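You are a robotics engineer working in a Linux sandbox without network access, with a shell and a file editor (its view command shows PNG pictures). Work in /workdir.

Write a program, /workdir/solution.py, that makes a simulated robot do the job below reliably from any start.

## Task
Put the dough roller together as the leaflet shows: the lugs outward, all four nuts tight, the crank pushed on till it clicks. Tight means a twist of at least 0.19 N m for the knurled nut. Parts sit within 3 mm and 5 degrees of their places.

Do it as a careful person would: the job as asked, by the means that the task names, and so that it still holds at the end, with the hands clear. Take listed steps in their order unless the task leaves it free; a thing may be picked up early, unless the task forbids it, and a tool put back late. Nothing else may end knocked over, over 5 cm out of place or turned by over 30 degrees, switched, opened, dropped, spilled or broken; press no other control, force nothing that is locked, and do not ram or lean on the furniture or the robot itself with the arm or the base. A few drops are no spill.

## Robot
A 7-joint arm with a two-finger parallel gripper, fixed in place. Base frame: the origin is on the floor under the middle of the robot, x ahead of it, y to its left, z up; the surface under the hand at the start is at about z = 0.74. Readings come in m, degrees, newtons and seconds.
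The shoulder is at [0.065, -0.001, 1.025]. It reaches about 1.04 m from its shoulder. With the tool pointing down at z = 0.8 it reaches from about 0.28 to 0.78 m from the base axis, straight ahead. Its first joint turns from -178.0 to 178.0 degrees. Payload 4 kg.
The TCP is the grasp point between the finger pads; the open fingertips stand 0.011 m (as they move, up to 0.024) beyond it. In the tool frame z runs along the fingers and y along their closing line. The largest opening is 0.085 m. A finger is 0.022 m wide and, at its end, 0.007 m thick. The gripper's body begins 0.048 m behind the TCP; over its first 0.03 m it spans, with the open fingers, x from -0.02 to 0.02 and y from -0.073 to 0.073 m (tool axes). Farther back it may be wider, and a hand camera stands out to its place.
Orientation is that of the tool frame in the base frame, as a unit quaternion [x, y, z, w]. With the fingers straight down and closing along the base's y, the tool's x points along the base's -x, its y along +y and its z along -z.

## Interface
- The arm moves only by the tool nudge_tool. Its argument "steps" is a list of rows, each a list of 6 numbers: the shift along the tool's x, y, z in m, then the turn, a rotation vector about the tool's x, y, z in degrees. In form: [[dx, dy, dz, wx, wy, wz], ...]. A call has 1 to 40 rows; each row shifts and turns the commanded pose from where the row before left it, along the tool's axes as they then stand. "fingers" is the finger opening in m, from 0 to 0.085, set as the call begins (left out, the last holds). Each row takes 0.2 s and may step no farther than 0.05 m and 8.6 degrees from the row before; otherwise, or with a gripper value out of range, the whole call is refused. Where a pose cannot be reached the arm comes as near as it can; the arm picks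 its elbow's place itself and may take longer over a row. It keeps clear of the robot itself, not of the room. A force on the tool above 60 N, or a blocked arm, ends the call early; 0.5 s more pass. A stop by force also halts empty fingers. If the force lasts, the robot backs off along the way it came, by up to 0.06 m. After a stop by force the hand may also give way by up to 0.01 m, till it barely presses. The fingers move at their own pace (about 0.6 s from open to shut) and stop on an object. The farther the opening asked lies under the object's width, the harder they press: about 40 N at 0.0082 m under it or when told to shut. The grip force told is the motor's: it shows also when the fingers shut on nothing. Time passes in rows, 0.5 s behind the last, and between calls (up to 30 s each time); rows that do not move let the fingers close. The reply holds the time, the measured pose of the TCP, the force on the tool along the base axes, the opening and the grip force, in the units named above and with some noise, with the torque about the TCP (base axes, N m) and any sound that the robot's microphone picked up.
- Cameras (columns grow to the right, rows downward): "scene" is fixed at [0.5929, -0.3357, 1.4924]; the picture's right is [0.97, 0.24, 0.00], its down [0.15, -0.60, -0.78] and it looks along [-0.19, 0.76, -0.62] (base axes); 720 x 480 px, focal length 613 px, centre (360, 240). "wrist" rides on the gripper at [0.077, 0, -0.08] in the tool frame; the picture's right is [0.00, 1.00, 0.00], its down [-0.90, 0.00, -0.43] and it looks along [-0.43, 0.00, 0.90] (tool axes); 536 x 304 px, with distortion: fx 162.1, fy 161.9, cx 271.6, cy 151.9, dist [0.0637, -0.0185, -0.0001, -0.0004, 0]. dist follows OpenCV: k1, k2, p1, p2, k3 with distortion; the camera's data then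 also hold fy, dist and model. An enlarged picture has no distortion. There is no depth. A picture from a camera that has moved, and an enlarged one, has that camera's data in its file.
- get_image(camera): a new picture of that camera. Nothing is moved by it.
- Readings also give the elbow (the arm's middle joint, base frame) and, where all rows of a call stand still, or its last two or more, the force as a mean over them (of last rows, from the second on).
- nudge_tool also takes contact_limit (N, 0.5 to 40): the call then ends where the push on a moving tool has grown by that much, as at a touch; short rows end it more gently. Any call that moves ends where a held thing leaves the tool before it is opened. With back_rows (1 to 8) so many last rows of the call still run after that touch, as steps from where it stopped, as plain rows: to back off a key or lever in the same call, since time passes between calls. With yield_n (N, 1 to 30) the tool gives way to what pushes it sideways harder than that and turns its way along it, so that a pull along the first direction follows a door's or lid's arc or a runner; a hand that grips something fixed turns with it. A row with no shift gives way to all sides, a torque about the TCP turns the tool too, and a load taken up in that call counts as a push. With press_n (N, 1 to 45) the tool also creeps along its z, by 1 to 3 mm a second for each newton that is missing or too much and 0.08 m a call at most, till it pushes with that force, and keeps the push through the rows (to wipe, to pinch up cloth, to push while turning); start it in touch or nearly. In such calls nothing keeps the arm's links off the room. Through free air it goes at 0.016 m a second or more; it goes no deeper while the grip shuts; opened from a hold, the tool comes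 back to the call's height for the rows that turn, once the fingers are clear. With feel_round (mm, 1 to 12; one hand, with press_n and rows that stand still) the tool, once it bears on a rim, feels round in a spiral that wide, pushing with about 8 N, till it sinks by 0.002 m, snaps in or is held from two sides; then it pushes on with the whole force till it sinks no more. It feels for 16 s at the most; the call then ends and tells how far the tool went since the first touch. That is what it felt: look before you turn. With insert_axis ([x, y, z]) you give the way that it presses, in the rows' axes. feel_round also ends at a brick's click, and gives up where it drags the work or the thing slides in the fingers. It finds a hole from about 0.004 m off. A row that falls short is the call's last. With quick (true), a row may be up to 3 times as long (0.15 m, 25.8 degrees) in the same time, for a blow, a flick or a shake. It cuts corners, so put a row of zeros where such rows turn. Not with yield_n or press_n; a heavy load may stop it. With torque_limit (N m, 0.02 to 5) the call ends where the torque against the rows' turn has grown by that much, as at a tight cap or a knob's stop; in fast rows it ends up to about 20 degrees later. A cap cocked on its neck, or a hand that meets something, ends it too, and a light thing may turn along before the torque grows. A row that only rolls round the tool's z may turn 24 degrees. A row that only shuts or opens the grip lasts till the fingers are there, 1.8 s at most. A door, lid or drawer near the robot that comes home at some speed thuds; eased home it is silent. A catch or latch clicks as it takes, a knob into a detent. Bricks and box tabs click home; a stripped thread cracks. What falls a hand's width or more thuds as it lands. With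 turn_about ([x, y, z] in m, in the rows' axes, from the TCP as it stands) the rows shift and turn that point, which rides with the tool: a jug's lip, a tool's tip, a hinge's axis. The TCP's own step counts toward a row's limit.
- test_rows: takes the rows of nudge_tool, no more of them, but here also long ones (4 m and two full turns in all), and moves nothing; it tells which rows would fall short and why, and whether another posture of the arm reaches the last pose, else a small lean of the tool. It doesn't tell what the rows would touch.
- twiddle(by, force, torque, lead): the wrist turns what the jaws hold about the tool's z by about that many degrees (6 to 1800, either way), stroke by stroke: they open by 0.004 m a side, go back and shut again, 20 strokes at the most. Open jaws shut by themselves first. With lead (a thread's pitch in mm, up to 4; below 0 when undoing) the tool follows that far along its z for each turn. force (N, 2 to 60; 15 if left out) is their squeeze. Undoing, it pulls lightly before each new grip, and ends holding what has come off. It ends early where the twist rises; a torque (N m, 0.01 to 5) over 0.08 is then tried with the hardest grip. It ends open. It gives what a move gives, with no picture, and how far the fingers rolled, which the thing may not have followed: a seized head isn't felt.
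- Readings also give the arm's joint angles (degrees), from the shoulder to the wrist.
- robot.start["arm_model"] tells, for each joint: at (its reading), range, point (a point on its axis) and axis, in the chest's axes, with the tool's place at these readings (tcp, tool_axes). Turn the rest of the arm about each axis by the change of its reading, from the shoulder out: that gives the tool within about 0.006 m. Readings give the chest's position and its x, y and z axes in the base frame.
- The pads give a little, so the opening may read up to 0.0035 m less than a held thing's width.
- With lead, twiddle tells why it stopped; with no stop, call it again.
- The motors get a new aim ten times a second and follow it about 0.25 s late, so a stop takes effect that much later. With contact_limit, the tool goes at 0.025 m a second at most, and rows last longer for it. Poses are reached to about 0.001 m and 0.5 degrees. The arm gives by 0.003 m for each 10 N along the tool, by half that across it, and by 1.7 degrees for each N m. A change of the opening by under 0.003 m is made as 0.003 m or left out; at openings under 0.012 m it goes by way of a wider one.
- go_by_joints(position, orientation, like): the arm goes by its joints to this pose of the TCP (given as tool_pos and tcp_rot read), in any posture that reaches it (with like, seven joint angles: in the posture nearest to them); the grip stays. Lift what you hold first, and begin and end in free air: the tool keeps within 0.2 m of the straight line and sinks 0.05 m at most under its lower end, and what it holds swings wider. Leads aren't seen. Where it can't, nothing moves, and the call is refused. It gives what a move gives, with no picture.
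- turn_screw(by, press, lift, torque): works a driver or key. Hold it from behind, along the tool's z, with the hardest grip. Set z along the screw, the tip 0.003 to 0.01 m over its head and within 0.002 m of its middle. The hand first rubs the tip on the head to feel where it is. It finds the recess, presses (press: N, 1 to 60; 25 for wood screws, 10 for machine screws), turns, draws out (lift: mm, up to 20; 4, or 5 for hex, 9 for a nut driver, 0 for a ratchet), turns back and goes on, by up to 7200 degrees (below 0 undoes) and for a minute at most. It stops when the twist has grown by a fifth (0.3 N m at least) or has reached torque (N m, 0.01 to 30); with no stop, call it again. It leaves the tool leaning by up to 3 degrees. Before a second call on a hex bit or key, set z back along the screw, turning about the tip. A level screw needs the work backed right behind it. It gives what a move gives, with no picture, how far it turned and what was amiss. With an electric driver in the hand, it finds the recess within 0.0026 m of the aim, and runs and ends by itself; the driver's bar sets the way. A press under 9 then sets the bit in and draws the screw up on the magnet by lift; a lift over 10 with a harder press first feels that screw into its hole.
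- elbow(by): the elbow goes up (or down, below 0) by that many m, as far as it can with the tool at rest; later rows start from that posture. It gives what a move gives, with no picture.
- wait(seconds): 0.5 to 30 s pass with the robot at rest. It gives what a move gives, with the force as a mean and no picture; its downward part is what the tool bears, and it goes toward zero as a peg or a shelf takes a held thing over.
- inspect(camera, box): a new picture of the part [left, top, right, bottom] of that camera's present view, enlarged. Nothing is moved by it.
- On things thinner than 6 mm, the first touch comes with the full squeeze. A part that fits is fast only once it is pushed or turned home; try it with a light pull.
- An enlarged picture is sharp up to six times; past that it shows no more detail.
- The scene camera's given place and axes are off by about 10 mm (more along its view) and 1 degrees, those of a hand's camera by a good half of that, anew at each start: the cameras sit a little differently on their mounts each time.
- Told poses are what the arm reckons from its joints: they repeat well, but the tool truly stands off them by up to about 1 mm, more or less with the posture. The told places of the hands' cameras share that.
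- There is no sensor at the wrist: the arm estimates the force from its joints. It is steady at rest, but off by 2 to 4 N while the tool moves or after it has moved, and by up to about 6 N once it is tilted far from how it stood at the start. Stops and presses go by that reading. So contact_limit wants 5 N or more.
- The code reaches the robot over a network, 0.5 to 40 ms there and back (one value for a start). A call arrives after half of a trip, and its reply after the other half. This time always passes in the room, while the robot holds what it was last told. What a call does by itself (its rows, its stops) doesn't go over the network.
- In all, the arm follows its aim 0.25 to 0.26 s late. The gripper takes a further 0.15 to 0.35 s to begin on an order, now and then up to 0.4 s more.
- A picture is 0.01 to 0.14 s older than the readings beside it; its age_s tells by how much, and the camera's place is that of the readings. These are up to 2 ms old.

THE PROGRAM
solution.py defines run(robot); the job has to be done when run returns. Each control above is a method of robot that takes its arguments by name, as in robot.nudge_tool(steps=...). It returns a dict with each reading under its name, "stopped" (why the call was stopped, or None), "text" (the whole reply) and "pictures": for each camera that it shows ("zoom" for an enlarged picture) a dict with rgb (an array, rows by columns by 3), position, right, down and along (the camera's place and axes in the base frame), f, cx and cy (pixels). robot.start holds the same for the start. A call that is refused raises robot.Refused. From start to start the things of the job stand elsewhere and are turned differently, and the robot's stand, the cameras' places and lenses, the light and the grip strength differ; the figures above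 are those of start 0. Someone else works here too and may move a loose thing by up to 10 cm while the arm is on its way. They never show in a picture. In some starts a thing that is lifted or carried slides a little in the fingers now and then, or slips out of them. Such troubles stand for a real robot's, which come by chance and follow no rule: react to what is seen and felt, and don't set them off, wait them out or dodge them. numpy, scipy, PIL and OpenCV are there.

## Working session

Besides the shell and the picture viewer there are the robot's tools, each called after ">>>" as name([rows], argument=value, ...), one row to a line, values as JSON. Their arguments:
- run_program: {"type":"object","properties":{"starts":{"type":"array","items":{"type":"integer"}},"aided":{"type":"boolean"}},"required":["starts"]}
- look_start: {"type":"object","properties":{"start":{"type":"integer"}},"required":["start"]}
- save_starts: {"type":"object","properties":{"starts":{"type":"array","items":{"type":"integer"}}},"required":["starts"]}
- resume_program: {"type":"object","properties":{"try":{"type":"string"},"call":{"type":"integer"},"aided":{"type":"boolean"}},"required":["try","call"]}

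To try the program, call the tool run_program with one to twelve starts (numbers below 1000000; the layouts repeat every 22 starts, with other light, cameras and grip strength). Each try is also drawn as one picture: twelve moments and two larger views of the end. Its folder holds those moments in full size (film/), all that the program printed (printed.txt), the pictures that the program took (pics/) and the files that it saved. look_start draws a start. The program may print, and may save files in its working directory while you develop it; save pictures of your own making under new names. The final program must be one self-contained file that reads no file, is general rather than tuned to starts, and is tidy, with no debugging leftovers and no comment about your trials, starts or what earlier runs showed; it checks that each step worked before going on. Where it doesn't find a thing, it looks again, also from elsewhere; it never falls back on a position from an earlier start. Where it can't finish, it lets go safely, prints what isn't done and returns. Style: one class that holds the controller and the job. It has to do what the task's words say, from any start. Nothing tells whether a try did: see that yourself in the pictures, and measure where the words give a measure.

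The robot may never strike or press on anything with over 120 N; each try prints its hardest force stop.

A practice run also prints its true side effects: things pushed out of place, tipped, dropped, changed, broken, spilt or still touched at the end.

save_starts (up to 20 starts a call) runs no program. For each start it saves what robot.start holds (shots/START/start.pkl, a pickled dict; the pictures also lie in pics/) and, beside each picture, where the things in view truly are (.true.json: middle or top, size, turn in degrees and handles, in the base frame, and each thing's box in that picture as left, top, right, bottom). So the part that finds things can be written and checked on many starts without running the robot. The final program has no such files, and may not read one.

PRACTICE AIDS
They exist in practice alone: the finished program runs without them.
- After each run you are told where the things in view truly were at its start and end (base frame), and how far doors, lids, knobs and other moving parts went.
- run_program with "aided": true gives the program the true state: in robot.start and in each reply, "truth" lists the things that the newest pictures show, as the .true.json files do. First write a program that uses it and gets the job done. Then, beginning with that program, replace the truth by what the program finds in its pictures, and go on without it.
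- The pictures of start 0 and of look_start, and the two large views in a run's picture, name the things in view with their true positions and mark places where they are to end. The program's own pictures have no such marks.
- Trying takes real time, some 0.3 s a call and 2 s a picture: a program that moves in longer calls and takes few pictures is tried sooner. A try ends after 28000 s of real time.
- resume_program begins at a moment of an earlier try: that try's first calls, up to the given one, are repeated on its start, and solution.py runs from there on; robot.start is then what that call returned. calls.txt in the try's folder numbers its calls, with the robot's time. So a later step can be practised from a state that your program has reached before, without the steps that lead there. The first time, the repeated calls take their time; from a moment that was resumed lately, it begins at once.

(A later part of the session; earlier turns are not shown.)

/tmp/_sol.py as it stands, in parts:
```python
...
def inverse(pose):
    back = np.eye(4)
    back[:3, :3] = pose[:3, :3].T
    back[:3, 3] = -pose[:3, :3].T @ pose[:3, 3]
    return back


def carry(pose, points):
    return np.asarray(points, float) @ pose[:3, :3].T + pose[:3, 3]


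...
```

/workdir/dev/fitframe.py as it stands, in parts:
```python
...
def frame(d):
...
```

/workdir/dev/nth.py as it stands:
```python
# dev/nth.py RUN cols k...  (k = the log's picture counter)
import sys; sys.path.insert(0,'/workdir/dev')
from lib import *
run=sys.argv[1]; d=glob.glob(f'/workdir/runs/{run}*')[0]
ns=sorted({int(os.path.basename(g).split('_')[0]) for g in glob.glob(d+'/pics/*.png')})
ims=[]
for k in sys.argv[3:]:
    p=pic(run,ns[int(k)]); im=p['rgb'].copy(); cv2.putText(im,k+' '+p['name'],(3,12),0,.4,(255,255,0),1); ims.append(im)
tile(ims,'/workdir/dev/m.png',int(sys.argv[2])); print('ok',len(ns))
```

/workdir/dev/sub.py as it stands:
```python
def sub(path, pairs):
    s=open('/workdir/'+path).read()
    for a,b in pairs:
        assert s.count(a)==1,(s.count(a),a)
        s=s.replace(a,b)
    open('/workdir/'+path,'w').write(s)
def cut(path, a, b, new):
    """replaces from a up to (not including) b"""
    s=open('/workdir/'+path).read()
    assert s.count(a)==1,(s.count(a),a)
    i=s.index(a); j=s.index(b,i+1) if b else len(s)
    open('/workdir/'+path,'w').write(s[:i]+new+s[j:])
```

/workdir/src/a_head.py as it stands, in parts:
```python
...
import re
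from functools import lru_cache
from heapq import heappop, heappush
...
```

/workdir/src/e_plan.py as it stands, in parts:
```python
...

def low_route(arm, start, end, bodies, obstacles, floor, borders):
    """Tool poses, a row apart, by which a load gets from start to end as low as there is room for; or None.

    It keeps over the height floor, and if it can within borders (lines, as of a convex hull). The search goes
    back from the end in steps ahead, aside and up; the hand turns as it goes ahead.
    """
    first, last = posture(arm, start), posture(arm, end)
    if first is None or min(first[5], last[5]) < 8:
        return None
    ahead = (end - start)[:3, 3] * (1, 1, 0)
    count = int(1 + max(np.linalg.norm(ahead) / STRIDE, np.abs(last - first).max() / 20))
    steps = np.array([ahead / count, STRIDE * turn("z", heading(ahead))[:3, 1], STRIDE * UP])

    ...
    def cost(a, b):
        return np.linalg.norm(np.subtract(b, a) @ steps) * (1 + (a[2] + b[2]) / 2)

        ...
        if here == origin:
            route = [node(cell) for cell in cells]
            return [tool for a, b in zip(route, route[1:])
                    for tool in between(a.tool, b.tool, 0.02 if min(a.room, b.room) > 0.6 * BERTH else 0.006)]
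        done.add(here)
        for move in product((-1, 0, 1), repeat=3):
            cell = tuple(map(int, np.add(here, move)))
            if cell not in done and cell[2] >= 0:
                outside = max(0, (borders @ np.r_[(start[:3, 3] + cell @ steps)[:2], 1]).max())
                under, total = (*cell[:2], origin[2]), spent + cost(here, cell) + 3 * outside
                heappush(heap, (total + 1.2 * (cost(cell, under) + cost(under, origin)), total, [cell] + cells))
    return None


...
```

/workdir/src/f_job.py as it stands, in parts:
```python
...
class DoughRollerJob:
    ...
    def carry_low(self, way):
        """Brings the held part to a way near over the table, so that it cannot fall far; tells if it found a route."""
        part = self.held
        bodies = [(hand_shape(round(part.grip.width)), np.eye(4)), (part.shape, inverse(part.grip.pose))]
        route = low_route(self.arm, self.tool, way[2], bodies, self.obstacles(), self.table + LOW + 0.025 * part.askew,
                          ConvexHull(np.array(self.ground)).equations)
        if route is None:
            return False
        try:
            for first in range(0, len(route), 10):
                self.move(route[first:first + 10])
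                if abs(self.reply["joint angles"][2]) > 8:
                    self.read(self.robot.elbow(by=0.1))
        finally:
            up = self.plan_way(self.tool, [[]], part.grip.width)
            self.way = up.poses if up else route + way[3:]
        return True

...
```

>>> run_program(starts=[0,1,2,3,4,5,7,8,10,11], aided=true)

```text
start 0: the program ran to its end; ended at 274 s after 195 calls; force stops 0; side effects: roller nut0 on the floor; picture: runs/028_start0/film.png
truly, at the start (base frame, m): brass bush middle [0.563, 0.406, 0.75], turned 95.0 degrees; brass bush middle [0.557, 0.205, 0.75], turned 8.0 degrees; spacer block middle [0.369, 0.274, 0.763], turned -120.0 degrees; spacer block middle [0.744, 0.236, 0.763], turned -78.0 degrees; pressure block middle [0.545, 0.551, 0.75], turned -15.0 degrees; pressure block middle [0.622, 0.45, 0.75], turned 163.0 degrees; driving roller middle [0.141, 0.631, 0.774], turned -135.0 degrees; idle roller middle [0.192, 0.708, 0.774], turned -135.0 degrees; bearing bridge middle [0.035, 0.529, 0.746], turned -127.0 degrees; bearing bridge middle [0.26, 0.752, 0.746], turned -173.0 degrees; knurled nut middle [0.232, 0.379, 0.748], turned 83.0 degrees; knurled nut middle [0.149, 0.52, 0.748], turned 146.0 degrees; knurled nut middle [0.316, 0.332, 0.748], turned 157.0 degrees; knurled nut middle [0.208, 0.481, 0.748], turned 118.0 degrees; crank middle [0.693, 0.392, 0.752], turned 45.0 degrees; roller cradle middle [0.159, 0.675, 0.758], turned -45.0 degrees
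truly, at the end (base frame, m): brass bush middle [0.563, 0.406, 0.75], turned 95.0 degrees; brass bush middle [0.557, 0.205, 0.75], turned 8.0 degrees; spacer block middle [0.369, 0.274, 0.763], turned -120.0 degrees; spacer block middle [0.744, 0.236, 0.763], turned -78.0 degrees; pressure block middle [0.545, 0.551, 0.75], turned -15.0 degrees; pressure block middle [0.622, 0.45, 0.75], turned 163.0 degrees; driving roller middle [0.141, 0.631, 0.774], turned -135.0 degrees; idle roller middle [0.192, 0.708, 0.774], turned -135.0 degrees; bearing bridge middle [0.035, 0.529, 0.746], turned -127.0 degrees; bearing bridge middle [0.26, 0.752, 0.746], turned -173.0 degrees; knurled nut middle [0.149, 0.52, 0.748], turned 146.0 degrees; knurled nut middle [0.513, 0.406, 0.748], turned -91.0 degrees; knurled nut middle [0.488, 0.319, 0.753], turned 178.0 degrees; crank middle [0.693, 0.392, 0.752], turned 45.0 degrees
DROP (0.17, -0.02, 0.186) thuds 1 [[-0.0, 1.0, 13.0, 90.0]]
DROP (0.04, -0.075, 0.15) thuds 4 [[393.0, -292.0, -732.0, 0.0]]
DROP (-0.17, -0.02, 0.186) thuds 1 [[10.0, 79.0, 8.0, 180.0]]
DROP (0.17, 0.02, 0.186) thuds 1 [[-44.0, 40.0, 8.0, 0.0]]
[195|63] END wall 241 cpu 24 fitted 4 clock 273.7

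start 1: the program ran to its end; ended at 308 s after 216 calls; force stops 0; side effects: roller nut0 on the floor; picture: runs/028_start1/film.png
truly, at the start (base frame, m): brass bush middle [0.455, 0.082, 0.75], turned -92.0 degrees; brass bush middle [0.503, -0.009, 0.75], turned -85.0 degrees; spacer block middle [0.212, 0.321, 0.763], turned 63.0 degrees; spacer block middle [0.612, 0.14, 0.763], turned -67.0 degrees; pressure block middle [0.339, 0.245, 0.75], turned 141.0 degrees; pressure block middle [0.577, 0.274, 0.75], turned 71.0 degrees; driving roller middle [0.065, 0.55, 0.774], turned -138.0 degrees; idle roller middle [0.119, 0.625, 0.774], turned -138.0 degrees; bearing bridge middle [0.288, 0.593, 0.746], turned -53.0 degrees; bearing bridge middle [0.242, 0.219, 0.746], turned 77.0 degrees; knurled nut middle [0.151, 0.395, 0.748], turned -84.0 degrees; knurled nut middle [0.513, 0.476, 0.748], turned 34.0 degrees; knurled nut middle [0.504, 0.394, 0.748], turned -63.0 degrees; knurled nut middle [0.542, 0.187, 0.748], turned -155.0 degrees; crank middle [0.674, 0.336, 0.752], turned 22.0 degrees
truly, at the end (base frame, m): brass bush middle [0.455, 0.082, 0.75], turned -92.0 degrees; brass bush middle [0.503, -0.009, 0.75], turned -85.0 degrees; spacer block middle [0.212, 0.321, 0.763], turned 63.0 degrees; spacer block middle [0.612, 0.14, 0.763], turned -67.0 degrees; pressure block middle [0.339, 0.245, 0.75], turned 141.0 degrees; pressure block middle [0.577, 0.274, 0.75], turned 71.0 degrees; driving roller middle [0.065, 0.55, 0.774], turned -138.0 degrees; idle roller middle [0.119, 0.625, 0.774], turned -138.0 degrees; bearing bridge middle [0.288, 0.593, 0.746], turned -53.0 degrees; bearing bridge middle [0.242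, 0.219, 0.746], turned 77.0 degrees; knurled nut middle [0.513, 0.476, 0.748], turned 34.0 degrees; knurled nut middle [0.482, 0.312, 0.748], turned -34.0 degrees; knurled nut middle [0.17, 0.51, 0.748], turned -60.0 degrees; crank middle [0.674, 0.336, 0.752], turned 22.0 degrees
DROP (0.17, -0.02, 0.186) thuds 1 []
DROP (0.04, -0.075, 0.15) thuds 2 [[1464.0, -902.0, -726.0, 90.0]]
DROP (-0.17, -0.02, 0.186) thuds 1 [[-21.0, -40.0, 9.0, 180.0]]
DROP (0.17, 0.02, 0.186) thuds 1 [[-0.0, 2.0, 9.0, 0.0]]
[216|69] END wall 266 cpu 34 fitted 4 clock 308.4

start 2: the program ran to its end; ended at 253 s after 180 calls; force stops 0; side effects: none; picture: runs/028_start2/film.png
truly, at the start (base frame, m): brass bush middle [0.674, -0.06, 0.75], turned 159.0 degrees; brass bush middle [0.309, -0.001, 0.75], turned 79.0 degrees; spacer block middle [0.404, -0.119, 0.763], turned 178.0 degrees; spacer block middle [0.821, -0.118, 0.763], turned -106.0 degrees; pressure block middle [0.487, -0.306, 0.75], turned -26.0 degrees; pressure block middle [0.372, -0.229, 0.75], turned -109.0 degrees; driving roller middle [0.453, 0.366, 0.774], turned 165.0 degrees; idle roller middle [0.545, 0.36, 0.774], turned 165.0 degrees; bearing bridge middle [0.548, 0.18, 0.746], turned -128.0 degrees; bearing bridge middle [0.34, 0.062, 0.746], turned -82.0 degrees; knurled nut middle [0.358, 0.121, 0.748], turned 7.0 degrees; knurled nut middle [0.319, 0.352, 0.748], turned 37.0 degrees; knurled nut middle [0.267, -0.173, 0.748], turned 169.0 degrees; knurled nut middle [0.323, 0.193, 0.748], turned 87.0 degrees; crank middle [0.524, -0.148, 0.752], turned 26.0 degrees; roller cradle middle [0.5, 0.372, 0.758], turned -105.0 degrees
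truly, at the end (base frame, m): brass bush middle [0.674, -0.06, 0.75], turned 159.0 degrees; brass bush middle [0.309, -0.001, 0.75], turned 80.0 degrees; spacer block middle [0.403, -0.119, 0.763], turned 179.0 degrees; spacer block middle [0.821, -0.118, 0.763], turned -106.0 degrees; pressure block middle [0.487, -0.306, 0.75], turned -26.0 degrees; pressure block middle [0.372, -0.229, 0.75], turned -109.0 degrees; driving roller middle [0.453, 0.366, 0.774], turned 165.0 degrees; idle roller middle [0.545, 0.36, 0.774], turned 165.0 degrees; bearing bridge middle [0.548, 0.18, 0.746], turned -128.0 degrees; bearing bridge middle [0.34, 0.062, 0.746], turned -82.0 degrees; knurled nut middle [0.445, -0.118, 0.753], turned -29.0 degrees; knurled nut middle [0.319, 0.352, 0.748], turned 37.0 degrees; knurled nut middle [0.267, -0.173, 0.748], turned 169.0 degrees; knurled nut middle [0.277, 0.018, 0.748], turned -38.0 degrees; crank middle [0.524, -0.148, 0.752], turned 26.0 degrees
trouble the fingers did not close on the nut as they should
DROP (0.04, -0.075, 0.15) thuds 1 [[-8.0, -138.0, 9.0, 0.0]]
DROP (-0.17, -0.02, 0.186) thuds 1 [[-1.0, -1.0, 9.0, 0.0]]
DROP (0.17, 0.02, 0.186) thuds 1 [[-2.0, -65.0, 14.0, 90.0]]
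[180|65] END wall 228 cpu 25 fitted 3 clock 252.6

start 3: the program ran to its end; ended at 267 s after 211 calls; force stops 0; side effects: roller nut3 is still touched; picture: runs/028_start3/film.png
truly, at the start (base frame, m): brass bush middle [0.422, 0.318, 0.75], turned 38.0 degrees; brass bush middle [0.418, 0.141, 0.75], turned -135.0 degrees; spacer block middle [0.292, 0.304, 0.763], turned 100.0 degrees; spacer block middle [0.491, 0.121, 0.763], turned 23.0 degrees; pressure block middle [0.473, 0.55, 0.75], turned -86.0 degrees; pressure block middle [0.555, 0.443, 0.75], turned 70.0 degrees; driving roller middle [0.052, 0.652, 0.774], turned -129.0 degrees; idle roller middle [0.094, 0.734, 0.774], turned -129.0 degrees; bearing bridge middle [-0.053, 0.563, 0.746], turned -73.0 degrees; bearing bridge middle [0.278, 0.64, 0.746], turned 112.0 degrees; knurled nut middle [0.081, 0.384, 0.748], turned -124.0 degrees; knurled nut middle [0.283, 0.215, 0.748], turned -49.0 degrees; knurled nut middle [0.427, 0.243, 0.748], turned 85.0 degrees; knurled nut middle [0.369, 0.258, 0.748], turned -99.0 degrees; crank middle [0.565, 0.313, 0.752], turned 33.0 degrees
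truly, at the end (base frame, m): brass bush middle [0.422, 0.318, 0.75], turned 38.0 degrees; brass bush middle [0.418, 0.141, 0.75], turned -135.0 degrees; spacer block middle [0.292, 0.304, 0.763], turned 100.0 degrees; spacer block middle [0.491, 0.121, 0.763], turned 23.0 degrees; pressure block middle [0.473, 0.55, 0.75], turned -86.0 degrees; pressure block middle [0.555, 0.443, 0.75], turned 70.0 degrees; driving roller middle [0.052, 0.652, 0.774], turned -129.0 degrees; idle roller middle [0.094, 0.734, 0.774], turned -129.0 degrees; bearing bridge middle [-0.053, 0.563, 0.746], turned -73.0 degrees; bearing bridge middle [0.278, 0.64, 0.746], turned 112.0 degrees; knurled nut middle [0.643, 0.034, 0.753], turned -75.0 degrees; knurled nut middle [0.49, 0.329, 0.753], turned 174.0 degrees; knurled nut middle [0.165, 0.614, 0.748], turned -98.0 degrees; knurled nut middle [0.032, 0.115, 0.753], turned -43.0 degrees; crank middle [0.565, 0.313, 0.752], turned 33.0 degrees
DROP (0.17, -0.02, 0.186) thuds 2 [[362.0, -41.0, 14.0, 90.0]]
DROP (0.04, -0.075, 0.15) thuds 2 [[3.0, -360.0, 13.0, 90.0]]
DROP (-0.17, -0.02, 0.186) thuds 1 [[-46.0, 31.0, 8.0, 180.0]]
DROP (0.17, 0.02, 0.186) thuds 1 [[45.0, 20.0, 13.0, 90.0], [-386.0, -9.0, 8.0, 180.0]]
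[211|63] END wall 249 cpu 18 fitted 4 clock 266.7

start 4: the program ran to its end; ended at 264 s after 196 calls; force stops 0; side effects: roller nut2 on the floor; picture: runs/028_start4/film.png
truly, at the start (base frame, m): brass bush middle [0.621, 0.091, 0.75], turned 142.0 degrees; brass bush middle [0.768, 0.23, 0.75], turned -87.0 degrees; spacer block middle [0.415, 0.128, 0.763], turned -116.0 degrees; spacer block middle [0.589, 0.494, 0.763], turned 109.0 degrees; pressure block middle [0.214, 0.308, 0.75], turned -32.0 degrees; pressure block middle [0.658, 0.232, 0.75], turned 58.0 degrees; driving roller middle [0.175, 0.662, 0.774], turned -126.0 degrees; idle roller middle [0.213, 0.746, 0.774], turned -126.0 degrees; bearing bridge middle [0.001, 0.656, 0.746], turned 57.0 degrees; bearing bridge middle [0.109, 0.481, 0.746], turned 40.0 degrees; knurled nut middle [0.328, 0.181, 0.748], turned 141.0 degrees; knurled nut middle [0.17, 0.488, 0.748], turned 114.0 degrees; knurled nut middle [0.365, 0.248, 0.748], turned 155.0 degrees; knurled nut middle [0.618, 0.307, 0.748], turned -68.0 degrees; crank middle [0.547, 0.386, 0.752], turned 44.0 degrees
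truly, at the end (base frame, m): brass bush middle [0.621, 0.091, 0.75], turned 142.0 degrees; brass bush middle [0.768, 0.23, 0.75], turned -87.0 degrees; spacer block middle [0.415, 0.128, 0.763], turned -116.0 degrees; spacer block middle [0.589, 0.494, 0.763], turned 109.0 degrees; pressure block middle [0.214, 0.308, 0.75], turned -32.0 degrees; pressure block middle [0.658, 0.232, 0.75], turned 58.0 degrees; driving roller middle [0.175, 0.662, 0.774], turned -126.0 degrees; idle roller middle [0.213, 0.746, 0.774], turned -126.0 degrees; bearing bridge middle [0.001, 0.656, 0.746], turned 57.0 degrees; bearing bridge middle [0.109, 0.481, 0.746], turned 40.0 degrees; knurled nut middle [0.328, 0.181, 0.748], turned 141.0 degrees; knurled nut middle [0.229, 0.533, 0.753], turned 119.0 degrees; knurled nut middle [0.444, 0.324, 0.748], turned -136.0 degrees; crank middle [0.547, 0.386, 0.752], turned 44.0 degrees
DROP (0.17, -0.02, 0.186) thuds 1 [[-1.0, -0.0, 8.0, 0.0]]
DROP (0.04, -0.075, 0.15) thuds 2 [[-2577.0, -14.0, -726.0, 90.0]]
DROP (-0.17, -0.02, 0.186) thuds 1 [[4.0, 18.0, 13.0, 90.0]]
DROP (0.17, 0.02, 0.186) thuds 1 [[-36.0, -16.0, 8.0, 180.0], [-336.0, -22.0, 13.0, 90.0]]
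[196|63] END wall 231 cpu 21 fitted 4 clock 263.8

start 5: the program ran to its end; ended at 288 s after 194 calls; force stops 0; side effects: roller nut2 is still touched; picture: runs/028_start5/film.png
truly, at the start (base frame, m): brass bush middle [0.416, 0.086, 0.75], turned -177.0 degrees; brass bush middle [0.545, -0.133, 0.75], turned -3.0 degrees; spacer block middle [0.726, -0.255, 0.763], turned 2.0 degrees; spacer block middle [0.482, -0.214, 0.763], turned -155.0 degrees; pressure block middle [0.663, -0.152, 0.75], turned -144.0 degrees; pressure block middle [0.459, 0.006, 0.75], turned 150.0 degrees; driving roller middle [0.584, 0.38, 0.774], turned 158.0 degrees; idle roller middle [0.675, 0.364, 0.774], turned 158.0 degrees; bearing bridge middle [0.598, 0.207, 0.746], turned 66.0 degrees; bearing bridge middle [0.406, 0.45, 0.746], turned -139.0 degrees; knurled nut middle [0.475, 0.399, 0.748], turned -83.0 degrees; knurled nut middle [0.474, -0.074, 0.748], turned -52.0 degrees; knurled nut middle [0.409, 0.327, 0.748], turned -85.0 degrees; knurled nut middle [0.641, -0.25, 0.748], turned 109.0 degrees; crank middle [0.772, -0.087, 0.752], turned -24.0 degrees
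truly, at the end (base frame, m): 
DROP (0.17, -0.02, 0.186) thuds 1 [[-32.0, 210.0, 14.0, 90.0]]
DROP (0.04, -0.075, 0.15) thuds 3 [[-65.0, -436.0, -592.0, 0.0]]
DROP (-0.17, -0.02, 0.186) thuds 1 [[3.0, 0.0, 21.0, 0.0]]
DROP (0.17, 0.02, 0.186) thuds 1 []
[194|61] END wall 304 cpu 21 fitted 4 clock 288.4

start 7: the program ran to its end; ended at 269 s after 195 calls; force stops 0; side effects: none; picture: runs/028_start7/film.png
truly, at the start (base frame, m): brass bush middle [0.394, -0.589, 0.75], turned -128.0 degrees; brass bush middle [0.349, -0.7, 0.75], turned 14.0 degrees; spacer block middle [0.321, -0.288, 0.763], turned 175.0 degrees; spacer block middle [0.603, -0.366, 0.763], turned 18.0 degrees; pressure block middle [0.701, -0.37, 0.75], turned 131.0 degrees; pressure block middle [0.619, -0.427, 0.75], turned 173.0 degrees; driving roller middle [0.423, 0.074, 0.774], turned 172.0 degrees; idle roller middle [0.515, 0.08, 0.774], turned 172.0 degrees; bearing bridge middle [0.26, -0.222, 0.746], turned -2.0 degrees; bearing bridge middle [0.325, -0.028, 0.746], turned 19.0 degrees; knurled nut middle [0.529, -0.084, 0.748], turned -81.0 degrees; knurled nut middle [0.395, -0.418, 0.748], turned -158.0 degrees; knurled nut middle [0.382, -0.303, 0.748], turned -90.0 degrees; knurled nut middle [0.315, -0.419, 0.748], turned 164.0 degrees; crank middle [0.506, -0.566, 0.752], turned 37.0 degrees; roller cradle middle [0.47, 0.086, 0.758], turned -98.0 degrees
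truly, at the end (base frame, m): 
DROP (0.17, -0.02, 0.186) thuds 1 [[-44.0, -10.0, 13.0, 90.0]]
DROP (0.04, -0.075, 0.15) thuds 1 [[45.0, 2.0, 13.0, 90.0]]
DROP (-0.17, -0.02, 0.186) thuds 1 [[0.0, -1.0, 8.0, 0.0]]
DROP (0.17, 0.02, 0.186) thuds 1 []
[195|70] END wall 233 cpu 26 fitted 4 clock 268.6

start 8: the program ran to its end; ended at 259 s after 181 calls; force stops 0; side effects: roller nut3 on the floor; picture: runs/028_start8/film.png
truly, at the start (base frame, m): brass bush middle [0.633, 0.058, 0.75], turned 110.0 degrees; brass bush middle [0.36, 0.166, 0.75], turned 122.0 degrees; spacer block middle [0.496, 0.113, 0.763], turned -16.0 degrees; spacer block middle [0.568, -0.006, 0.763], turned 67.0 degrees; pressure block middle [0.639, 0.383, 0.75], turned -32.0 degrees; pressure block middle [0.557, 0.19, 0.75], turned -55.0 degrees; driving roller middle [0.273, 0.569, 0.774], turned -132.0 degrees; idle roller middle [0.319, 0.648, 0.774], turned -132.0 degrees; bearing bridge middle [0.178, 0.47, 0.746], turned -74.0 degrees; bearing bridge middle [0.241, 0.271, 0.746], turned 47.0 degrees; knurled nut middle [0.538, 0.412, 0.748], turned -121.0 degrees; knurled nut middle [0.587, 0.234, 0.748], turned -39.0 degrees; knurled nut middle [0.51, 0.486, 0.748], turned 109.0 degrees; knurled nut middle [0.502, 0.017, 0.748], turned 138.0 degrees; crank middle [0.757, 0.165, 0.752], turned 12.0 degrees
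truly, at the end (base frame, m): 
DROP (0.17, -0.02, 0.186) thuds 1 [[94.0, 8.0, 8.0, 0.0]]
DROP (0.04, -0.075, 0.15) thuds 7 [[1979.0, 223.0, -727.0, 90.0]]
DROP (-0.17, -0.02, 0.186) thuds 1 []
DROP (0.17, 0.02, 0.186) thuds 1 []
[181|65] END wall 236 cpu 22 fitted 4 clock 259.4

start 10: the program ran to its end; ended at 259 s after 186 calls; force stops 0; side effects: roller nut1 on the floor; roller nut3 is still touched; picture: runs/028_start10/film.png
truly, at the start (base frame, m): brass bush middle [0.458, -0.601, 0.75], turned 147.0 degrees; brass bush middle [0.253, -0.62, 0.75], turned -77.0 degrees; spacer block middle [0.331, -0.401, 0.763], turned -167.0 degrees; spacer block middle [0.334, -0.509, 0.763], turned 58.0 degrees; pressure block middle [0.564, -0.552, 0.75], turned 160.0 degrees; pressure block middle [0.258, -0.464, 0.75], turned 87.0 degrees; driving roller middle [0.399, -0.092, 0.774], turned 178.0 degrees; idle roller middle [0.489, -0.076, 0.774], turned 178.0 degrees; bearing bridge middle [0.256, -0.039, 0.746], turned -111.0 degrees; bearing bridge middle [0.265, -0.322, 0.746], turned 80.0 degrees; knurled nut middle [0.297, 0.071, 0.748], turned 1.0 degrees; knurled nut middle [0.532, -0.245, 0.748], turned 30.0 degrees; knurled nut middle [0.572, -0.34, 0.748], turned 16.0 degrees; knurled nut middle [0.323, -0.593, 0.748], turned 167.0 degrees; crank middle [0.499, -0.71, 0.752], turned 8.0 degrees; roller cradle middle [0.443, -0.074, 0.758], turned -92.0 degrees
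truly, at the end (base frame, m): brass bush middle [0.458, -0.601, 0.75], turned 147.0 degrees; brass bush middle [0.253, -0.62, 0.75], turned -77.0 degrees; spacer block middle [0.331, -0.401, 0.763], turned -167.0 degrees; spacer block middle [0.334, -0.509, 0.763], turned 58.0 degrees; pressure block middle [0.564, -0.552, 0.75], turned 160.0 degrees; pressure block middle [0.258, -0.464, 0.75], turned 87.0 degrees; driving roller middle [0.399, -0.092, 0.774], turned 178.0 degrees; idle roller middle [0.489, -0.076, 0.774], turned 178.0 degrees; bearing bridge middle [0.256, -0.039, 0.746], turned -111.0 degrees; bearing bridge middle [0.265, -0.322, 0.746], turned 80.0 degrees; knurled nut middle [0.297, 0.071, 0.748], turned 1.0 degrees; knurled nut middle [0.572, -0.34, 0.748], turned 16.0 degrees; knurled nut middle [0.418, -0.226, 1.048], turned -170.0 degrees; crank middle [0.499, -0.71, 0.752], turned 8.0 degrees; roller cradle middle [0.443, -0.074, 0.758], turned -92.0 degrees; leaflet middle [0.734, -0.133, 0.873], turned -81.0 degrees
trouble 'NoneType' object has no attribute 'loaded'
DROP (0.04, -0.075, 0.15) thuds 5 []
DROP (-0.17, -0.02, 0.186) thuds 1 [[-1.0, -1.0, 9.0, 0.0]]
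trouble 'NoneType' object has no attribute 'loaded'
[186|77] END wall 243 cpu 33 fitted 2 clock 259.4

start 11: the program ran to its end; ended at 361 s after 225 calls; force stops 0; side effects: none; picture: runs/028_start11/film.png
truly, at the start (base frame, m): brass bush middle [0.644, 0.016, 0.75], turned 162.0 degrees; brass bush middle [0.404, 0.219, 0.75], turned -79.0 degrees; spacer block middle [0.594, 0.143, 0.763], turned -25.0 degrees; spacer block middle [0.624, 0.264, 0.763], turned 70.0 degrees; pressure block middle [0.886, 0.343, 0.75], turned 96.0 degrees; pressure block middle [0.516, 0.207, 0.75], turned 116.0 degrees; driving roller middle [0.198, 0.572, 0.774], turned -135.0 degrees; idle roller middle [0.248, 0.649, 0.774], turned -135.0 degrees; bearing bridge middle [0.105, 0.518, 0.746], turned -152.0 degrees; bearing bridge middle [0.401, 0.601, 0.746], turned -107.0 degrees; knurled nut middle [0.058, 0.471, 0.748], turned -152.0 degrees; knurled nut middle [0.493, 0.143, 0.748], turned 20.0 degrees; knurled nut middle [0.599, 0.329, 0.748], turned -116.0 degrees; crank middle [0.73, 0.323, 0.752], turned 67.0 degrees
truly, at the end (base frame, m): brass bush middle [0.644, 0.016, 0.75], turned 162.0 degrees; brass bush middle [0.404, 0.219, 0.75], turned -79.0 degrees; spacer block middle [0.594, 0.143, 0.763], turned -25.0 degrees; spacer block middle [0.624, 0.264, 0.763], turned 70.0 degrees; pressure block middle [0.886, 0.343, 0.75], turned 96.0 degrees; pressure block middle [0.516, 0.207, 0.75], turned 116.0 degrees; driving roller middle [0.198, 0.572, 0.774], turned -135.0 degrees; idle roller middle [0.248, 0.649, 0.774], turned -135.0 degrees; bearing bridge middle [0.105, 0.518, 0.746], turned -152.0 degrees;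 bearing bridge middle [0.401, 0.601, 0.746], turned -107.0 degrees; knurled nut middle [0.188, 0.435, 0.748], turned -137.0 degrees; knurled nut middle [0.206, -0.054, 0.054], turned 165.0 degrees; knurled nut middle [0.567, 0.232, 0.753], turned 27.0 degrees; knurled nut middle [0.587, 0.276, 0.748], turned -150.0 degrees; crank middle [0.73, 0.323, 0.752], turned 67.0 degrees
DROP (0.17, -0.02, 0.186) thuds 1 [[16.0, -5.0, 14.0, 90.0]]
DROP (0.04, -0.075, 0.15) thuds 2 [[94.0, -408.0, -685.0, 0.0]]
DROP (-0.17, -0.02, 0.186) thuds 1 [[6.0, 2.0, 9.0, 0.0]]
DROP (0.17, 0.02, 0.186) thuds 1 [[-1.0, 0.0, 9.0, 0.0]]
[225|67] END wall 402 cpu 37 fitted 4 clock 360.6
```

```bash
cd /workdir
grep -n -B16 -A32 "shut on nothing)" runs/027_start17/log.txt | cut -c1-330; cat dev/t_route2.py
```

```text
248-[431|118] route 20 0.2s [78.0, 36.0, 0.0, 106.0, 1.0, 38.0, -3.0] [60.0, 35.0, 0.0, 69.0, -0.0, 76.0, 75.0]
249-[433|118]    . elbow j [62.0, 43.0, -13.0, 78.0, 10.0, 60.0, 37.0] -> [62.0, 43.0, -13.0, 78.0, 10.0, 60.0, 37.0] tool moved [0.0, -0.5, 0.5] None
250-[435|118]    . elbow j [50.0, 36.0, -19.0, 68.0, 11.0, 77.0, 67.0] -> [59.0, 35.0, -1.0, 69.0, 0.0, 76.0, 75.0] tool moved [0.2, 0.2, 0.0] None
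251-[435|118] carried t 7.8 j [59.0, 35.0, -1.0, 69.0, 0.0, 76.0, 75.0] miss [0.0012, 0.1481]
252-[437|119] sight_held share 0.67 0.67 167 moved [-0.1, 0.0, 0.1] -0.2 0.3s [-96.6, 28.6, 184.6] yaw 105.1 tilt 0.1 err [0.5, 0.3, -1.4] yaw 60.0 vs 175.0 tilt 0
253-[437|119] sight_frame share 0.52 37 x [0.25, -0.63, 0.3, 0.15, 0.07, 0.07]
254-[438|119] settled [0.24, 0.03, 0.6] 0.22 lean 0>-1 j4 73 j7 75
255-[438|119] short 18.6 off [0.24, 0.03, 18.6] F [0.1, -0.4, 0.1]
256-[439|119] short 4.9 off [0.6, -0.05, 4.9] F [2.0, 1.4, 3.2]
257-[440|119]    . twiddle 0 {'by': 360.0, 'force': 15.0, 'torque': 0.304, 'lead': 1.0} t 799.6 F [1.1, -0.3, 0.2] T [0.06, 0.13, -0.01] op 0.0384 0.0 j [73.0, 37.0, 26.0, 76.0, -17.0, 70.0, -92.0] | fingers rolled: 360.0 / strokes: 3
258-[440|119] short 4.0 off [1.38, -0.26, 4.0] F [1.0, 0.6, 0.2]
259-[441|119]    . twiddle 0 {'by': 360.0, 'force': 15.0, 'torque': 0.304, 'lead': 1.0} t 832.1 F [0.8, 0.0, 0.7] T [-0.04, -0.1, 0.04] op 0.0384 0.1 j [68.0, 36.0, 15.0, 77.0, -11.0, 67.0, -97.0] | fingers rolled: 360.0 / strokes: 4
260-[441|119] short 3.1 off [0.96, -0.41, 3.1] F [0.6, 0.6, 0.7]
261-[442|119]    . twiddle 0 {'by': 360.0, 'force': 15.0, 'torque': 0.304, 'lead': 1.0} t 864.4 F [0.3, -0.6, 0.8] T [0.05, 0.06, -0.08] op 0.0384 0.1 j [67.0, 35.0, 14.0, 77.0, -10.0, 66.0, -97.0] | fingers rolled: 360.0 / strokes: 4
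262-[442|119] short 2.6 off [1.59, -0.48, 2.6] F [0.6, -0.2, 0.8]
263-[443|119]    . twiddle 0 {'by': 360.0, 'force': 15.0, 'torque': 0.304, 'lead': 1.0} t 918.9 F [0.6, 0.4, 0.7] T [0.02, 0.13, -0.08] op 0.0 26.6 j [99.0, 55.0, 81.0, 82.0, -56.0, 87.0, 3.0] | fingers rolled: 137.0 / strokes: 7 / stopped: the grip shut on nothing
264:[443|119] !! nut: the nut could not be turned (the grip shut on nothing)
265-[449|120] sight_frame share 0.58 146 x [-0.01, -0.15, 0.91, 0.31, 0.02, -0.3]
266-[449|120] sight_seated nut [0.66, 0.69, 0.67, 0.22, 0.21] ([-0.21, -0.42, 1.8], 0.21, 'err [0.0, 0.7, -1.2] yaw 59.9 vs 36.0 tilt 0')
267-[452|120] short 1.6 off [-0.18, 0.01, 1.6] F [1.0, -1.4, 0.9]
268-[453|120]    . twiddle 0 {'by': 360.0, 'force': 15.0, 'torque': 0.304, 'lead': 1.0} t 957.0 F [0.2, -1.1, -0.4] T [0.17, -0.01, -0.08] op 0.0384 0.0 j [73.0, 38.0, 24.0, 76.0, -16.0, 70.0, -93.0] | fingers rolled: 360.0 / strokes: 3
269-[453|120] short 0.8 off [1.66, 0.02, 0.8] F [0.9, -0.6, -0.4]
270-[454|120]    . twiddle 0 {'by': 360.0, 'force': 15.0, 'torque': 0.304, 'lead': 1.0} t 989.5 F [0.6, 0.3, -0.3] T [0.02, 0.13, -0.02] op 0.0384 0.0 j [68.0, 37.0, 15.0, 76.0, -10.0, 69.0, -98.0] | fingers rolled: 360.0 / strokes: 4
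271-[454|120] short 0.5 off [2.3, -0.06, 0.5] F [0.2, 0.6, -0.3]
272-[455|120]    . twiddle 0 {'by': 360.0, 'force': 15.0, 'torque': 0.304, 'lead': 1.0} t 1017.4 F [1.1, -0.6, 0.4] T [0.18, 0.19, 0.07] op 0.0384 0.1 j [65.0, 36.0, 10.0, 76.0, -8.0, 68.0, -86.0] | fingers rolled: 206.0 / strokes: 4 / stopped: the twist at the wrist rose to the torque asked for
273-[455|120] short 0.4 off [2.09, 0.02, 0.4] F [1.2, 0.4, 0.4]
274-[456|120]    . twiddle 0 {'by': 90.0, 'force': 15.0, 'torque': 0.456, 'lead': 1.0} t 1026.0 F [1.1, 0.2, -0.9] T [-0.02, 0.19, -0.01] op 0.0379 0.1 j [76.0, 38.0, 29.0, 76.0, -20.0, 70.0, -167.0] | fingers rolled: 90.0 / strokes: 2
275-[456|120] short 0.3 off [1.45, 0.37, 0.3] F [0.6, 0.9, -0.9]
276-[457|120]    . twiddle 0 {'by': 360.0, 'force': 15.0, 'torque': 0.304, 'lead': 1.0} t 1047.6 F [0.6, -0.2, -0.1] T [0.2, 0.03, 0.05] op 0.0391 0.1 j [53.0, 37.0, -11.0, 74.0, 6.0, 68.0, -23.0] | fingers rolled: 1.0 / strokes: 2 / stopped: the twist at the wrist rose to the torque asked for
277-[457|120] short 0.7 off [1.52, 0.01, 0.7] F [0.6, 0.3, -0.1]
278-[458|120]    . twiddle 0 {'by': 90.0, 'force': 15.0, 'torque': 0.456, 'lead': 1.0} t 1059.4 F [-0.1, -0.4, 0.9] T [0.2, 0.03, 0.04] op 0.0384 0.1 j [54.0, 37.0, -10.0, 74.0, 6.0, 69.0, -26.0] | fingers rolled: 1.0 / strokes: 2 / stopped: the twist at the wrist rose to the torque asked for
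279-[462|121] sight_frame share 0.63 87 x [-0.14, -0.47, 0.11, 0.19, 0.02, 0.27]
280-[462|121] sight_seated nut [0.66, 0.66, 0.22, 0.27, 0.26] ([-0.13, 0.12, 0.0], 0.52, 'err [0.5, 1.1, -1.0] yaw 59.9 vs 148.0 tilt 0')
281-[462|121] == fitted nut clock 1063.0
282-[462|121] choose nut seat w26 cost 5 at [38.4, -113.5, 0.2] yaw 44.4 tilt 0.1 lean 0>105 j4 118 j7 44 1.1s
283-[469|123] sight_lying True [0.64, 0.65] [39.0, -113.7, 0.0] yaw 48.6 tilt 0.1 err [0.6, 1.0, -1.1] yaw 3.5 vs 120.0 tilt 0
284-[474|124] sight_held share 0.68 0.71 157 moved [-1.3, 0.1, 0.4] -0.4 0.3s [39.1, -113.0, 11.8] yaw 44.4 tilt 0.3 err [0.2, -0.6, -1.4] yaw -0.7 vs 120.0 tilt 0
285-[474|124] route 28 0.2s [45.0, 35.0, 0.0, 117.0, -0.0, 28.0, 44.0] [61.0, 27.0, 0.0, 82.0, -0.0, 71.0, 74.0]
286-[477|124]    . elbow j [51.0, 23.0, -8.0, 104.0, 4.0, 53.0, 51.0] -> [51.0, 23.0, -8.0, 104.0, 4.0, 53.0, 51.0] tool moved [0.3, -0.4, -0.2] None
287-[479|124]    . elbow j [52.0, 28.0, -15.0, 81.0, 7.0, 71.0, 68.0] -> [52.0, 28.0, -15.0, 82.0, 7.0, 71.0, 68.0] tool moved [0.1, -0.2, 0.6] None
288-[479|124] carried t 9.4 j [52.0, 28.0, -15.0, 82.0, 7.0, 71.0, 68.0] miss [0.0006, 0.0913]
289-[481|125] sight_held share 0.68 0.68 155 moved [0.1, -0.1, -0.1] 0.3 0.3s [-96.6, -29.7, 185.0] yaw 90.0 tilt 0.5 err [0.2, 0.1, -2.0] yaw 45.0 vs 166.0 tilt 1
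290-[481|125] sight_frame share 0.68 54 x [0.14, -0.49, 0.15, 0.23, -0.08, -0.04]
291-[485|125] settled [-0.17, -0.11, 0.29] 0.26 lean 0>-24 j4 85 j7 73
292-[485|125] short 18.29 off [-0.17, -0.11, 18.29] F [0.0, -0.8, 0.3]
293-[486|125]    . nudge_tool 4 {'contact_limit': 6.0} t 1104.2 F [0.9, 0.1, 2.0] T [-0.08, 0.1, 0.05] op 0.026 36.2 j [52.0, 30.0, -15.0, 86.0, 8.0, 64.0, 66.0] | stopped in row 4: touch
294-[486|125] short 5.19 off [0.61, -0.33, 5.19] F [0.6, 0.7, 2.0]
295-[487|125]    . twiddle 0 {'by': 360.0, 'force': 15.0, 'torque': 0.304, 'lead': 1.0} t 1127.2 F [0.7, 1.3, 0.6] T [-0.12, 0.07, 0.03] op 0.0389 0.0 j [76.0, 31.0, 24.0, 87.0, -14.0, 65.0, -95.0] | fingers rolled: 360.0 / strokes: 3
296-[487|125] short 4.59 off [-0.02, -0.12, 4.59] F [-0.4, 1.4, 0.6]
import sys; args=sys.argv[1:]; sys.argv=sys.argv[:1]
from t_plan import *
tot=[]; 
def expo(poses,bodies):
    h=np.array([min(lowest(s,t@p) for s,p in bodies)-.74 for t in poses]); d=np.linalg.norm(np.diff([t[:3,3] for t in poses],axis=0),axis=1)
    return d.sum(), d[h[1:]>0.09].sum(), (d*h[1:]).sum(), h
W=np.zeros((0,0,3),np.uint8); ims=[]
for s in map(int,args):
    im=np.full((300,530,3),255,np.uint8); px=lambda p:(int(280+p[0]*500),int(170-p[1]*500))
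    hull=ConvexHull(np.array(layout(s).ground)).equations
    for c in pickle.load(open(f'dev/routes/{s}.pkl','rb')):
        g=c['grip']; bodies=[(hand_shape(round(g.width)),np.eye(4)),(shape_of(c['kind']),inverse(g.pose))]
        ob=[(shape_of(k),p) for k,p in c['obst']]; t0=time.time()
        r=low_route(c['arm'],c['start'][1],c['end'][2],bodies,ob,.795,hull); t=time.time()-t0
        old=[p for a,b in zip(*(lambda w:(w,w[1:]))(c['start'][1:]+c['end'][2:][::-1])) for p in between(a,b,.02)]
        eo=expo(old,bodies); F=inverse(c['frame'])
        for k,p in c['obst'][:3]:
            if k in('frame','leaflet','cradle'): cv2.polylines(im,[cv2.convexHull(np.array([px(q) for q in carry(F@p,shape_of(k).vertices)]))],True,(150,150,150))
        if r is None:
            print(s,c['kind'],c['final'],'NONE',f'{t:.1f}s',np.round(posture(c['arm'],c['start'][1])).tolist(),np.round(posture(c['arm'],c['end'][2])).tolist(),flush=True); tot.append((*eo[:3],*eo[:3],t,0,0)); continue
        en=expo([c['start'][1]]+r,bodies); room=room_along(c['arm'],r[len(r)//4:-2] or r[:1],bodies,ob,.02) if all(posture(c['arm'],p) is not None for p in r) else -1
        if t>4 or room<.008 or len(r)>60: print(s,c['kind'],c['final'],f'{t:.1f}s rows {len(r)} len {en[0]:.2f} high {en[1]:.2f} room {room*1000:.0f}',flush=True)
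        tot.append((*eo[:3],*en[:3],t,1,len(r)))
        P=[carry(F,p[:3,3]) for p in [c['start'][1]]+r]
        for a,b,h in zip(P,P[1:],en[3][1:]): k=np.clip((h-.055)/.15,0,1); cv2.line(im,px(a),px(b),(int(255*k),int(150*(1-k)),0),1,cv2.LINE_AA)
        cv2.putText(im,c['kind'][:2],px(P[0]),0,.35,(0,0,255))
    cv2.putText(im,str(s),(3,14),0,.5,(0,0,0)); ims.append(im)
tile(ims,f'dev/m{args[0]}.png',3)
T=np.array(tot); print('n',len(T),'old len/high/area',T[:,:3].mean(0).round(3),'new',T[:,3:6].mean(0).round(3),'cpu',T[:,6].mean().round(1),T[:,6].max().round(1),'found',T[:,7].mean().round(2),'rows',T[:,8].mean().round())
```

```bash
cd /workdir; python - <<'E'
import sys; sys.path.insert(0,'dev')
from sub import *
sub('src/e_plan.py',[
("def low_route(arm, start, end, bodies, obstacles, floor, borders):","""def peril(frame, borders, point):
    \"\"\"How easily a part that fell at this point would get off the table: from outside the borders (lines, as of
    a convex hull) within which the table is known to be, or by way of the frame's sloping boards.\"\"\"
    x, y, _ = carry(inverse(frame), point)
    return 3 * max(0, (borders @ np.r_[point[:2], 1]).max()) + 10 * max(0, 0.13 - abs(x)) * (-0.11 < y < 0.15)


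def low_route(arm, start, end, bodies, obstacles, floor, risk):"""),
("""    It keeps over the height floor, and if it can within borders (lines, as of a convex hull). The search goes
    back from the end in steps ahead, aside and up; the hand turns as it goes ahead.""",
"""    It keeps over the height floor, and shuns points for which risk gives a cost. The search goes back from
    the end in steps ahead, aside and up; the hand turns as it goes ahead."""),
("""                outside = max(0, (borders @ np.r_[(start[:3, 3] + cell @ steps)[:2], 1]).max())
                under, total = (*cell[:2], origin[2]), spent + cost(here, cell) + 3 * outside
""","""                under, total = (*cell[:2], origin[2]), spent + cost(here, cell) + risk(start[:3, 3] + cell @ steps)
""")])
sub('src/f_job.py',[
("""                          ConvexHull(np.array(self.ground)).equations)
        if route""","""                          partial(peril, self.frame.pose, ConvexHull(np.array(self.ground)).equations))
        if route""")])
sub('dev/t_route2.py',[(".795,hull)",".795,partial(peril,c['frame'],hull))")])
E
cat src/a_head.py; sed -i 's/from functools import lru_cache/from functools import lru_cache, partial/' src/a_head.py; head -20 dev/t_plan.py
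export OMP_NUM_THREADS=1 OPENBLAS_NUM_THREADS=1; (timeout 550 python dev/t_route2.py 0 1 2 3 4 5 > /tmp/r0.txt 2>&1 &  timeout 550 python dev/t_route2.py 6 7 8 9 10 11 > /tmp/r1.txt 2>&1; wait); cat /tmp/r0.txt /tmp/r1.txt
```

```text
"""Puts the dough roller together as its leaflet shows.

Every thing is modelled as a few convex solids. The models serve three ends: their edges are fitted
to the pictures of the hand camera, they hide one another in those pictures, and they keep the hand
clear of the room. Lengths are in metres unless marked mm; poses are 4 x 4 matrices.
"""
import re
from functools import lru_cache
from heapq import heappop, heappush
from itertools import product
from types import SimpleNamespace as Record

import cv2
import numpy as np
from scipy.spatial import ConvexHull
from scipy.spatial.transform import Rotation

MM = 0.001
UP = np.array([0.0, 0.0, 1.0])
LOW, BERTH, STRIDE = 0.055, 0.02, 0.03  # a load's least height, its distance from things, and its route's grid
COLOURS = ("green", "red", "brass", "pale", "black", "wood")
"""offline planning over the saved layouts, from the truth"""
import sys,time,pickle; sys.path.insert(0,'/workdir/dev')
from lib import *
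globals().update(load_src())
F=pickle.load(open('dev/frames.pkl','rb'))
KIND={'brass bush':'bush','spacer block':'spacer','pressure block':'pressure block','knurled nut':'nut','bearing bridge':'bridge','crank':'crank','driving roller':'driving roller','idle roller':'idle roller','roller cradle':'cradle'}
def true_pose(t):
    k=KIND[t['name']]; c=t['centre']; y=t['yaw']
    if k in BLOCKS: return shift(c[0],c[1],.74)@turn('z',y)@shift(-.009)
    if k in ('nut','bridge','cradle'): return shift(c[0],c[1],.74)@turn('z',y)
    if k in ROLLERS: return shift(c[0],c[1],.774)@turn('z',y+90)@shift(-.019*(k=='driving roller'))
    return shift(c[0],c[1],.752)@turn('z',y-90)@shift(*-shape_of('crank').middle)
def describe(job,tool):
    j=posture(job.arm,tool); z=job.frame.pose[:3,:3].T@-tool[:3,2]
    return f"lean {angle_between(tool[:3,2],-UP):.0f}->{heading(z):.0f} j4 {j[3]:.0f} j7 {j[6]:.0f}"
class Fake: pass
def layout(s):
    r=Fake(); r.start=pickle.load(open(f'shots/{s}/start.pkl','rb'))
    job=DoughRollerJob(r)
    P=F[s].copy(); P=shift(*P[:2,3],.74)@turn('z',45*round(heading(P[:3,0])/45))
0 bush True 2.9s rows 62 len 0.85 high 0.31 room 13
0 driving roller True NONE 0.0s [82.0, 55.0, 0.0, 59.0, -4.0, 63.0, -125.0] [56.0, 19.0, 0.0, 125.0, -17.0, -10.0, -81.0]
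0 pressure block True 2.5s rows 68 len 0.92 high 0.19 room 15
0 pressure block True NONE 14.7s [51.0, 74.0, 0.0, 19.0, 9.0, 82.0, 113.0] [47.0, 36.0, 0.0, 71.0, 10.0, 73.0, 85.0]
0 bridge True 4.9s rows 69 len 1.01 high 0.21 room 19
0 crank True 0.1s rows 23 len 0.22 high 0.02 room 4
1 driving roller True NONE 0.0s [87.0, 47.0, 0.0, 77.0, -9.0, 57.0, -130.0] [57.0, 14.0, 0.0, 127.0, -78.0, -3.0, -21.0]
1 spacer True 2.0s rows 68 len 0.94 high 0.19 room 13
1 bridge True 9.1s rows 71 len 0.99 high 0.21 room 17
1 crank True 0.1s rows 24 len 0.24 high 0.02 room 4
2 bush True 0.3s rows 36 len 0.45 high 0.19 room 7
2 driving roller True 4.7s rows 49 len 0.57 high 0.26 room 12
2 bridge False NONE 0.0s [46.0, 46.0, 0.0, 107.0, 61.0, 41.0, -137.0] [-16.0, 32.0, 0.0, 135.0, -50.0, -25.0, 18.0]
2 crank True 0.1s rows 27 len 0.15 high 0.07 room 3
3 spacer True 0.6s rows 63 len 0.87 high 0.19 room 13
3 pressure block True 3.1s rows 69 len 0.93 high 0.19 room 15
3 crank True 0.1s rows 19 len 0.16 high 0.02 room 4
4 bush True 0.8s rows 69 len 0.96 high 0.19 room 13
4 driving roller True NONE 0.0s [78.0, 67.0, 0.0, 33.0, -7.0, 83.0, -114.0] [58.0, 15.0, 0.0, 126.0, -83.0, -3.0, -17.0]
4 bridge True 0.8s rows 64 len 0.92 high 0.20 room 20
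4 crank True 0.1s rows 21 len 0.19 high 0.02 room 3
5 driving roller True NONE 0.0s [37.0, 60.0, 0.0, 47.0, 0.0, 73.0, -149.0] [10.0, 17.0, 0.0, 128.0, -37.0, -12.0, -61.0]
5 crank True 0.2s rows 35 len 0.30 high 0.02 room 3
n 98 old len/high/area [0.621 0.588 0.148] new [0.509 0.206 0.054] cpu 0.9 14.7 found 0.94 rows 37.0
6 driving roller True NONE 0.0s [-22.0, 40.0, 0.0, 92.0, 0.0, 48.0, -117.0] [-73.0, 17.0, 0.0, 128.0, 71.0, -20.0, -140.0]
6 spacer False 11.2s rows 61 len 0.91 high 0.00 room 17
6 bridge True 6.4s rows 72 len 1.03 high 0.19 room 15
6 crank True 0.2s rows 33 len 0.32 high 0.02 room 4
7 bush True 2.2s rows 63 len 0.84 high 0.19 room 12
7 spacer False 3.6s rows 45 len 0.48 high 0.13 room 8
7 pressure block True 4.2s rows 75 len 1.02 high 0.18 room 15
7 nut True NONE 15.3s [-43.0, 36.0, 0.0, 106.0, 0.0, 38.0, -107.0] [-41.0, 32.0, 0.0, 73.0, 0.0, 74.0, 86.0]
7 nut True 4.5s rows 75 len 1.00 high 0.21 room 16
7 crank True 0.1s rows 23 len 0.22 high 0.02 room 4
8 driving roller True NONE 0.0s [70.0, 57.0, 0.0, 55.0, -2.0, 73.0, -111.0] [35.0, 11.0, 0.0, 131.0, 80.0, -7.0, -162.0]
8 pressure block True 5.0s rows 39 len 0.48 high 0.36 room 15
8 nut False NONE 0.0s [66.0, 79.0, 0.0, 43.0, 54.0, 90.0, -129.0] [-27.0, 52.0, 0.0, 121.0, 87.0, -59.0, -9.0]
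8 crank True 0.1s rows 23 len 0.22 high 0.02 room 4
9 bush True 3.2s rows 78 len 1.07 high 0.20 room 13
9 bush True 11.1s rows 32 len 0.41 high 0.20 room 13
9 driving roller True 0.9s rows 75 len 0.58 high 0.23 room 14
9 bridge True 4.9s rows 60 len 0.89 high 0.26 room 20
9 nut True 4.0s rows 48 len 0.70 high 0.24 room 20
9 crank True 0.1s rows 22 len 0.20 high 0.02 room 4
10 bush True 2.0s rows 66 len 0.82 high 0.20 room 13
10 driving roller True 1.0s rows 61 len 0.76 high 0.28 room 13
10 pressure block False NONE 13.0s [-44.0, 76.0, 0.0, 15.0, 9.0, 84.0, -67.0] [-65.0, 34.0, 0.0, 106.0, 2.0, 29.0, -6.0]
10 nut False NONE 15.0s [-18.0, 61.0, 0.0, 65.0, 33.0, 65.0, 62.0] [-63.0, 62.0, 0.0, 53.0, 4.0, 95.0, 7.0]
10 crank True 0.2s rows 26 len 0.25 high 0.02 room 3
11 bush True 0.9s rows 61 len 0.82 high 0.19 room 12
11 driving roller True NONE 0.0s [78.0, 51.0, 0.0, 69.0, 0.0, 61.0, -123.0] [44.0, 18.0, 0.0, 126.0, 3.0, -10.0, -92.0]
11 spacer True 0.7s rows 68 len 0.79 high 0.19 room 13
11 bridge True 5.8s rows 81 len 1.15 high 0.22 room 19
11 crank True 0.1s rows 21 len 0.19 high 0.02 room 4
n 105 old len/high/area [0.636 0.599 0.151] new [0.531 0.206 0.056] cpu 1.5 15.3 found 0.93 rows 38.0
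```

```bash
cd /workdir; python -c "
from PIL import Image
a,b=Image.open('dev/m0.png'),Image.open('dev/m6.png'); W=Image.new('RGB',(a.width,a.height+b.height)); W.paste(a,(0,0)); W.paste(b,(0,a.height)); W.save('dev/m.png')"
```

```text
(no output)
```

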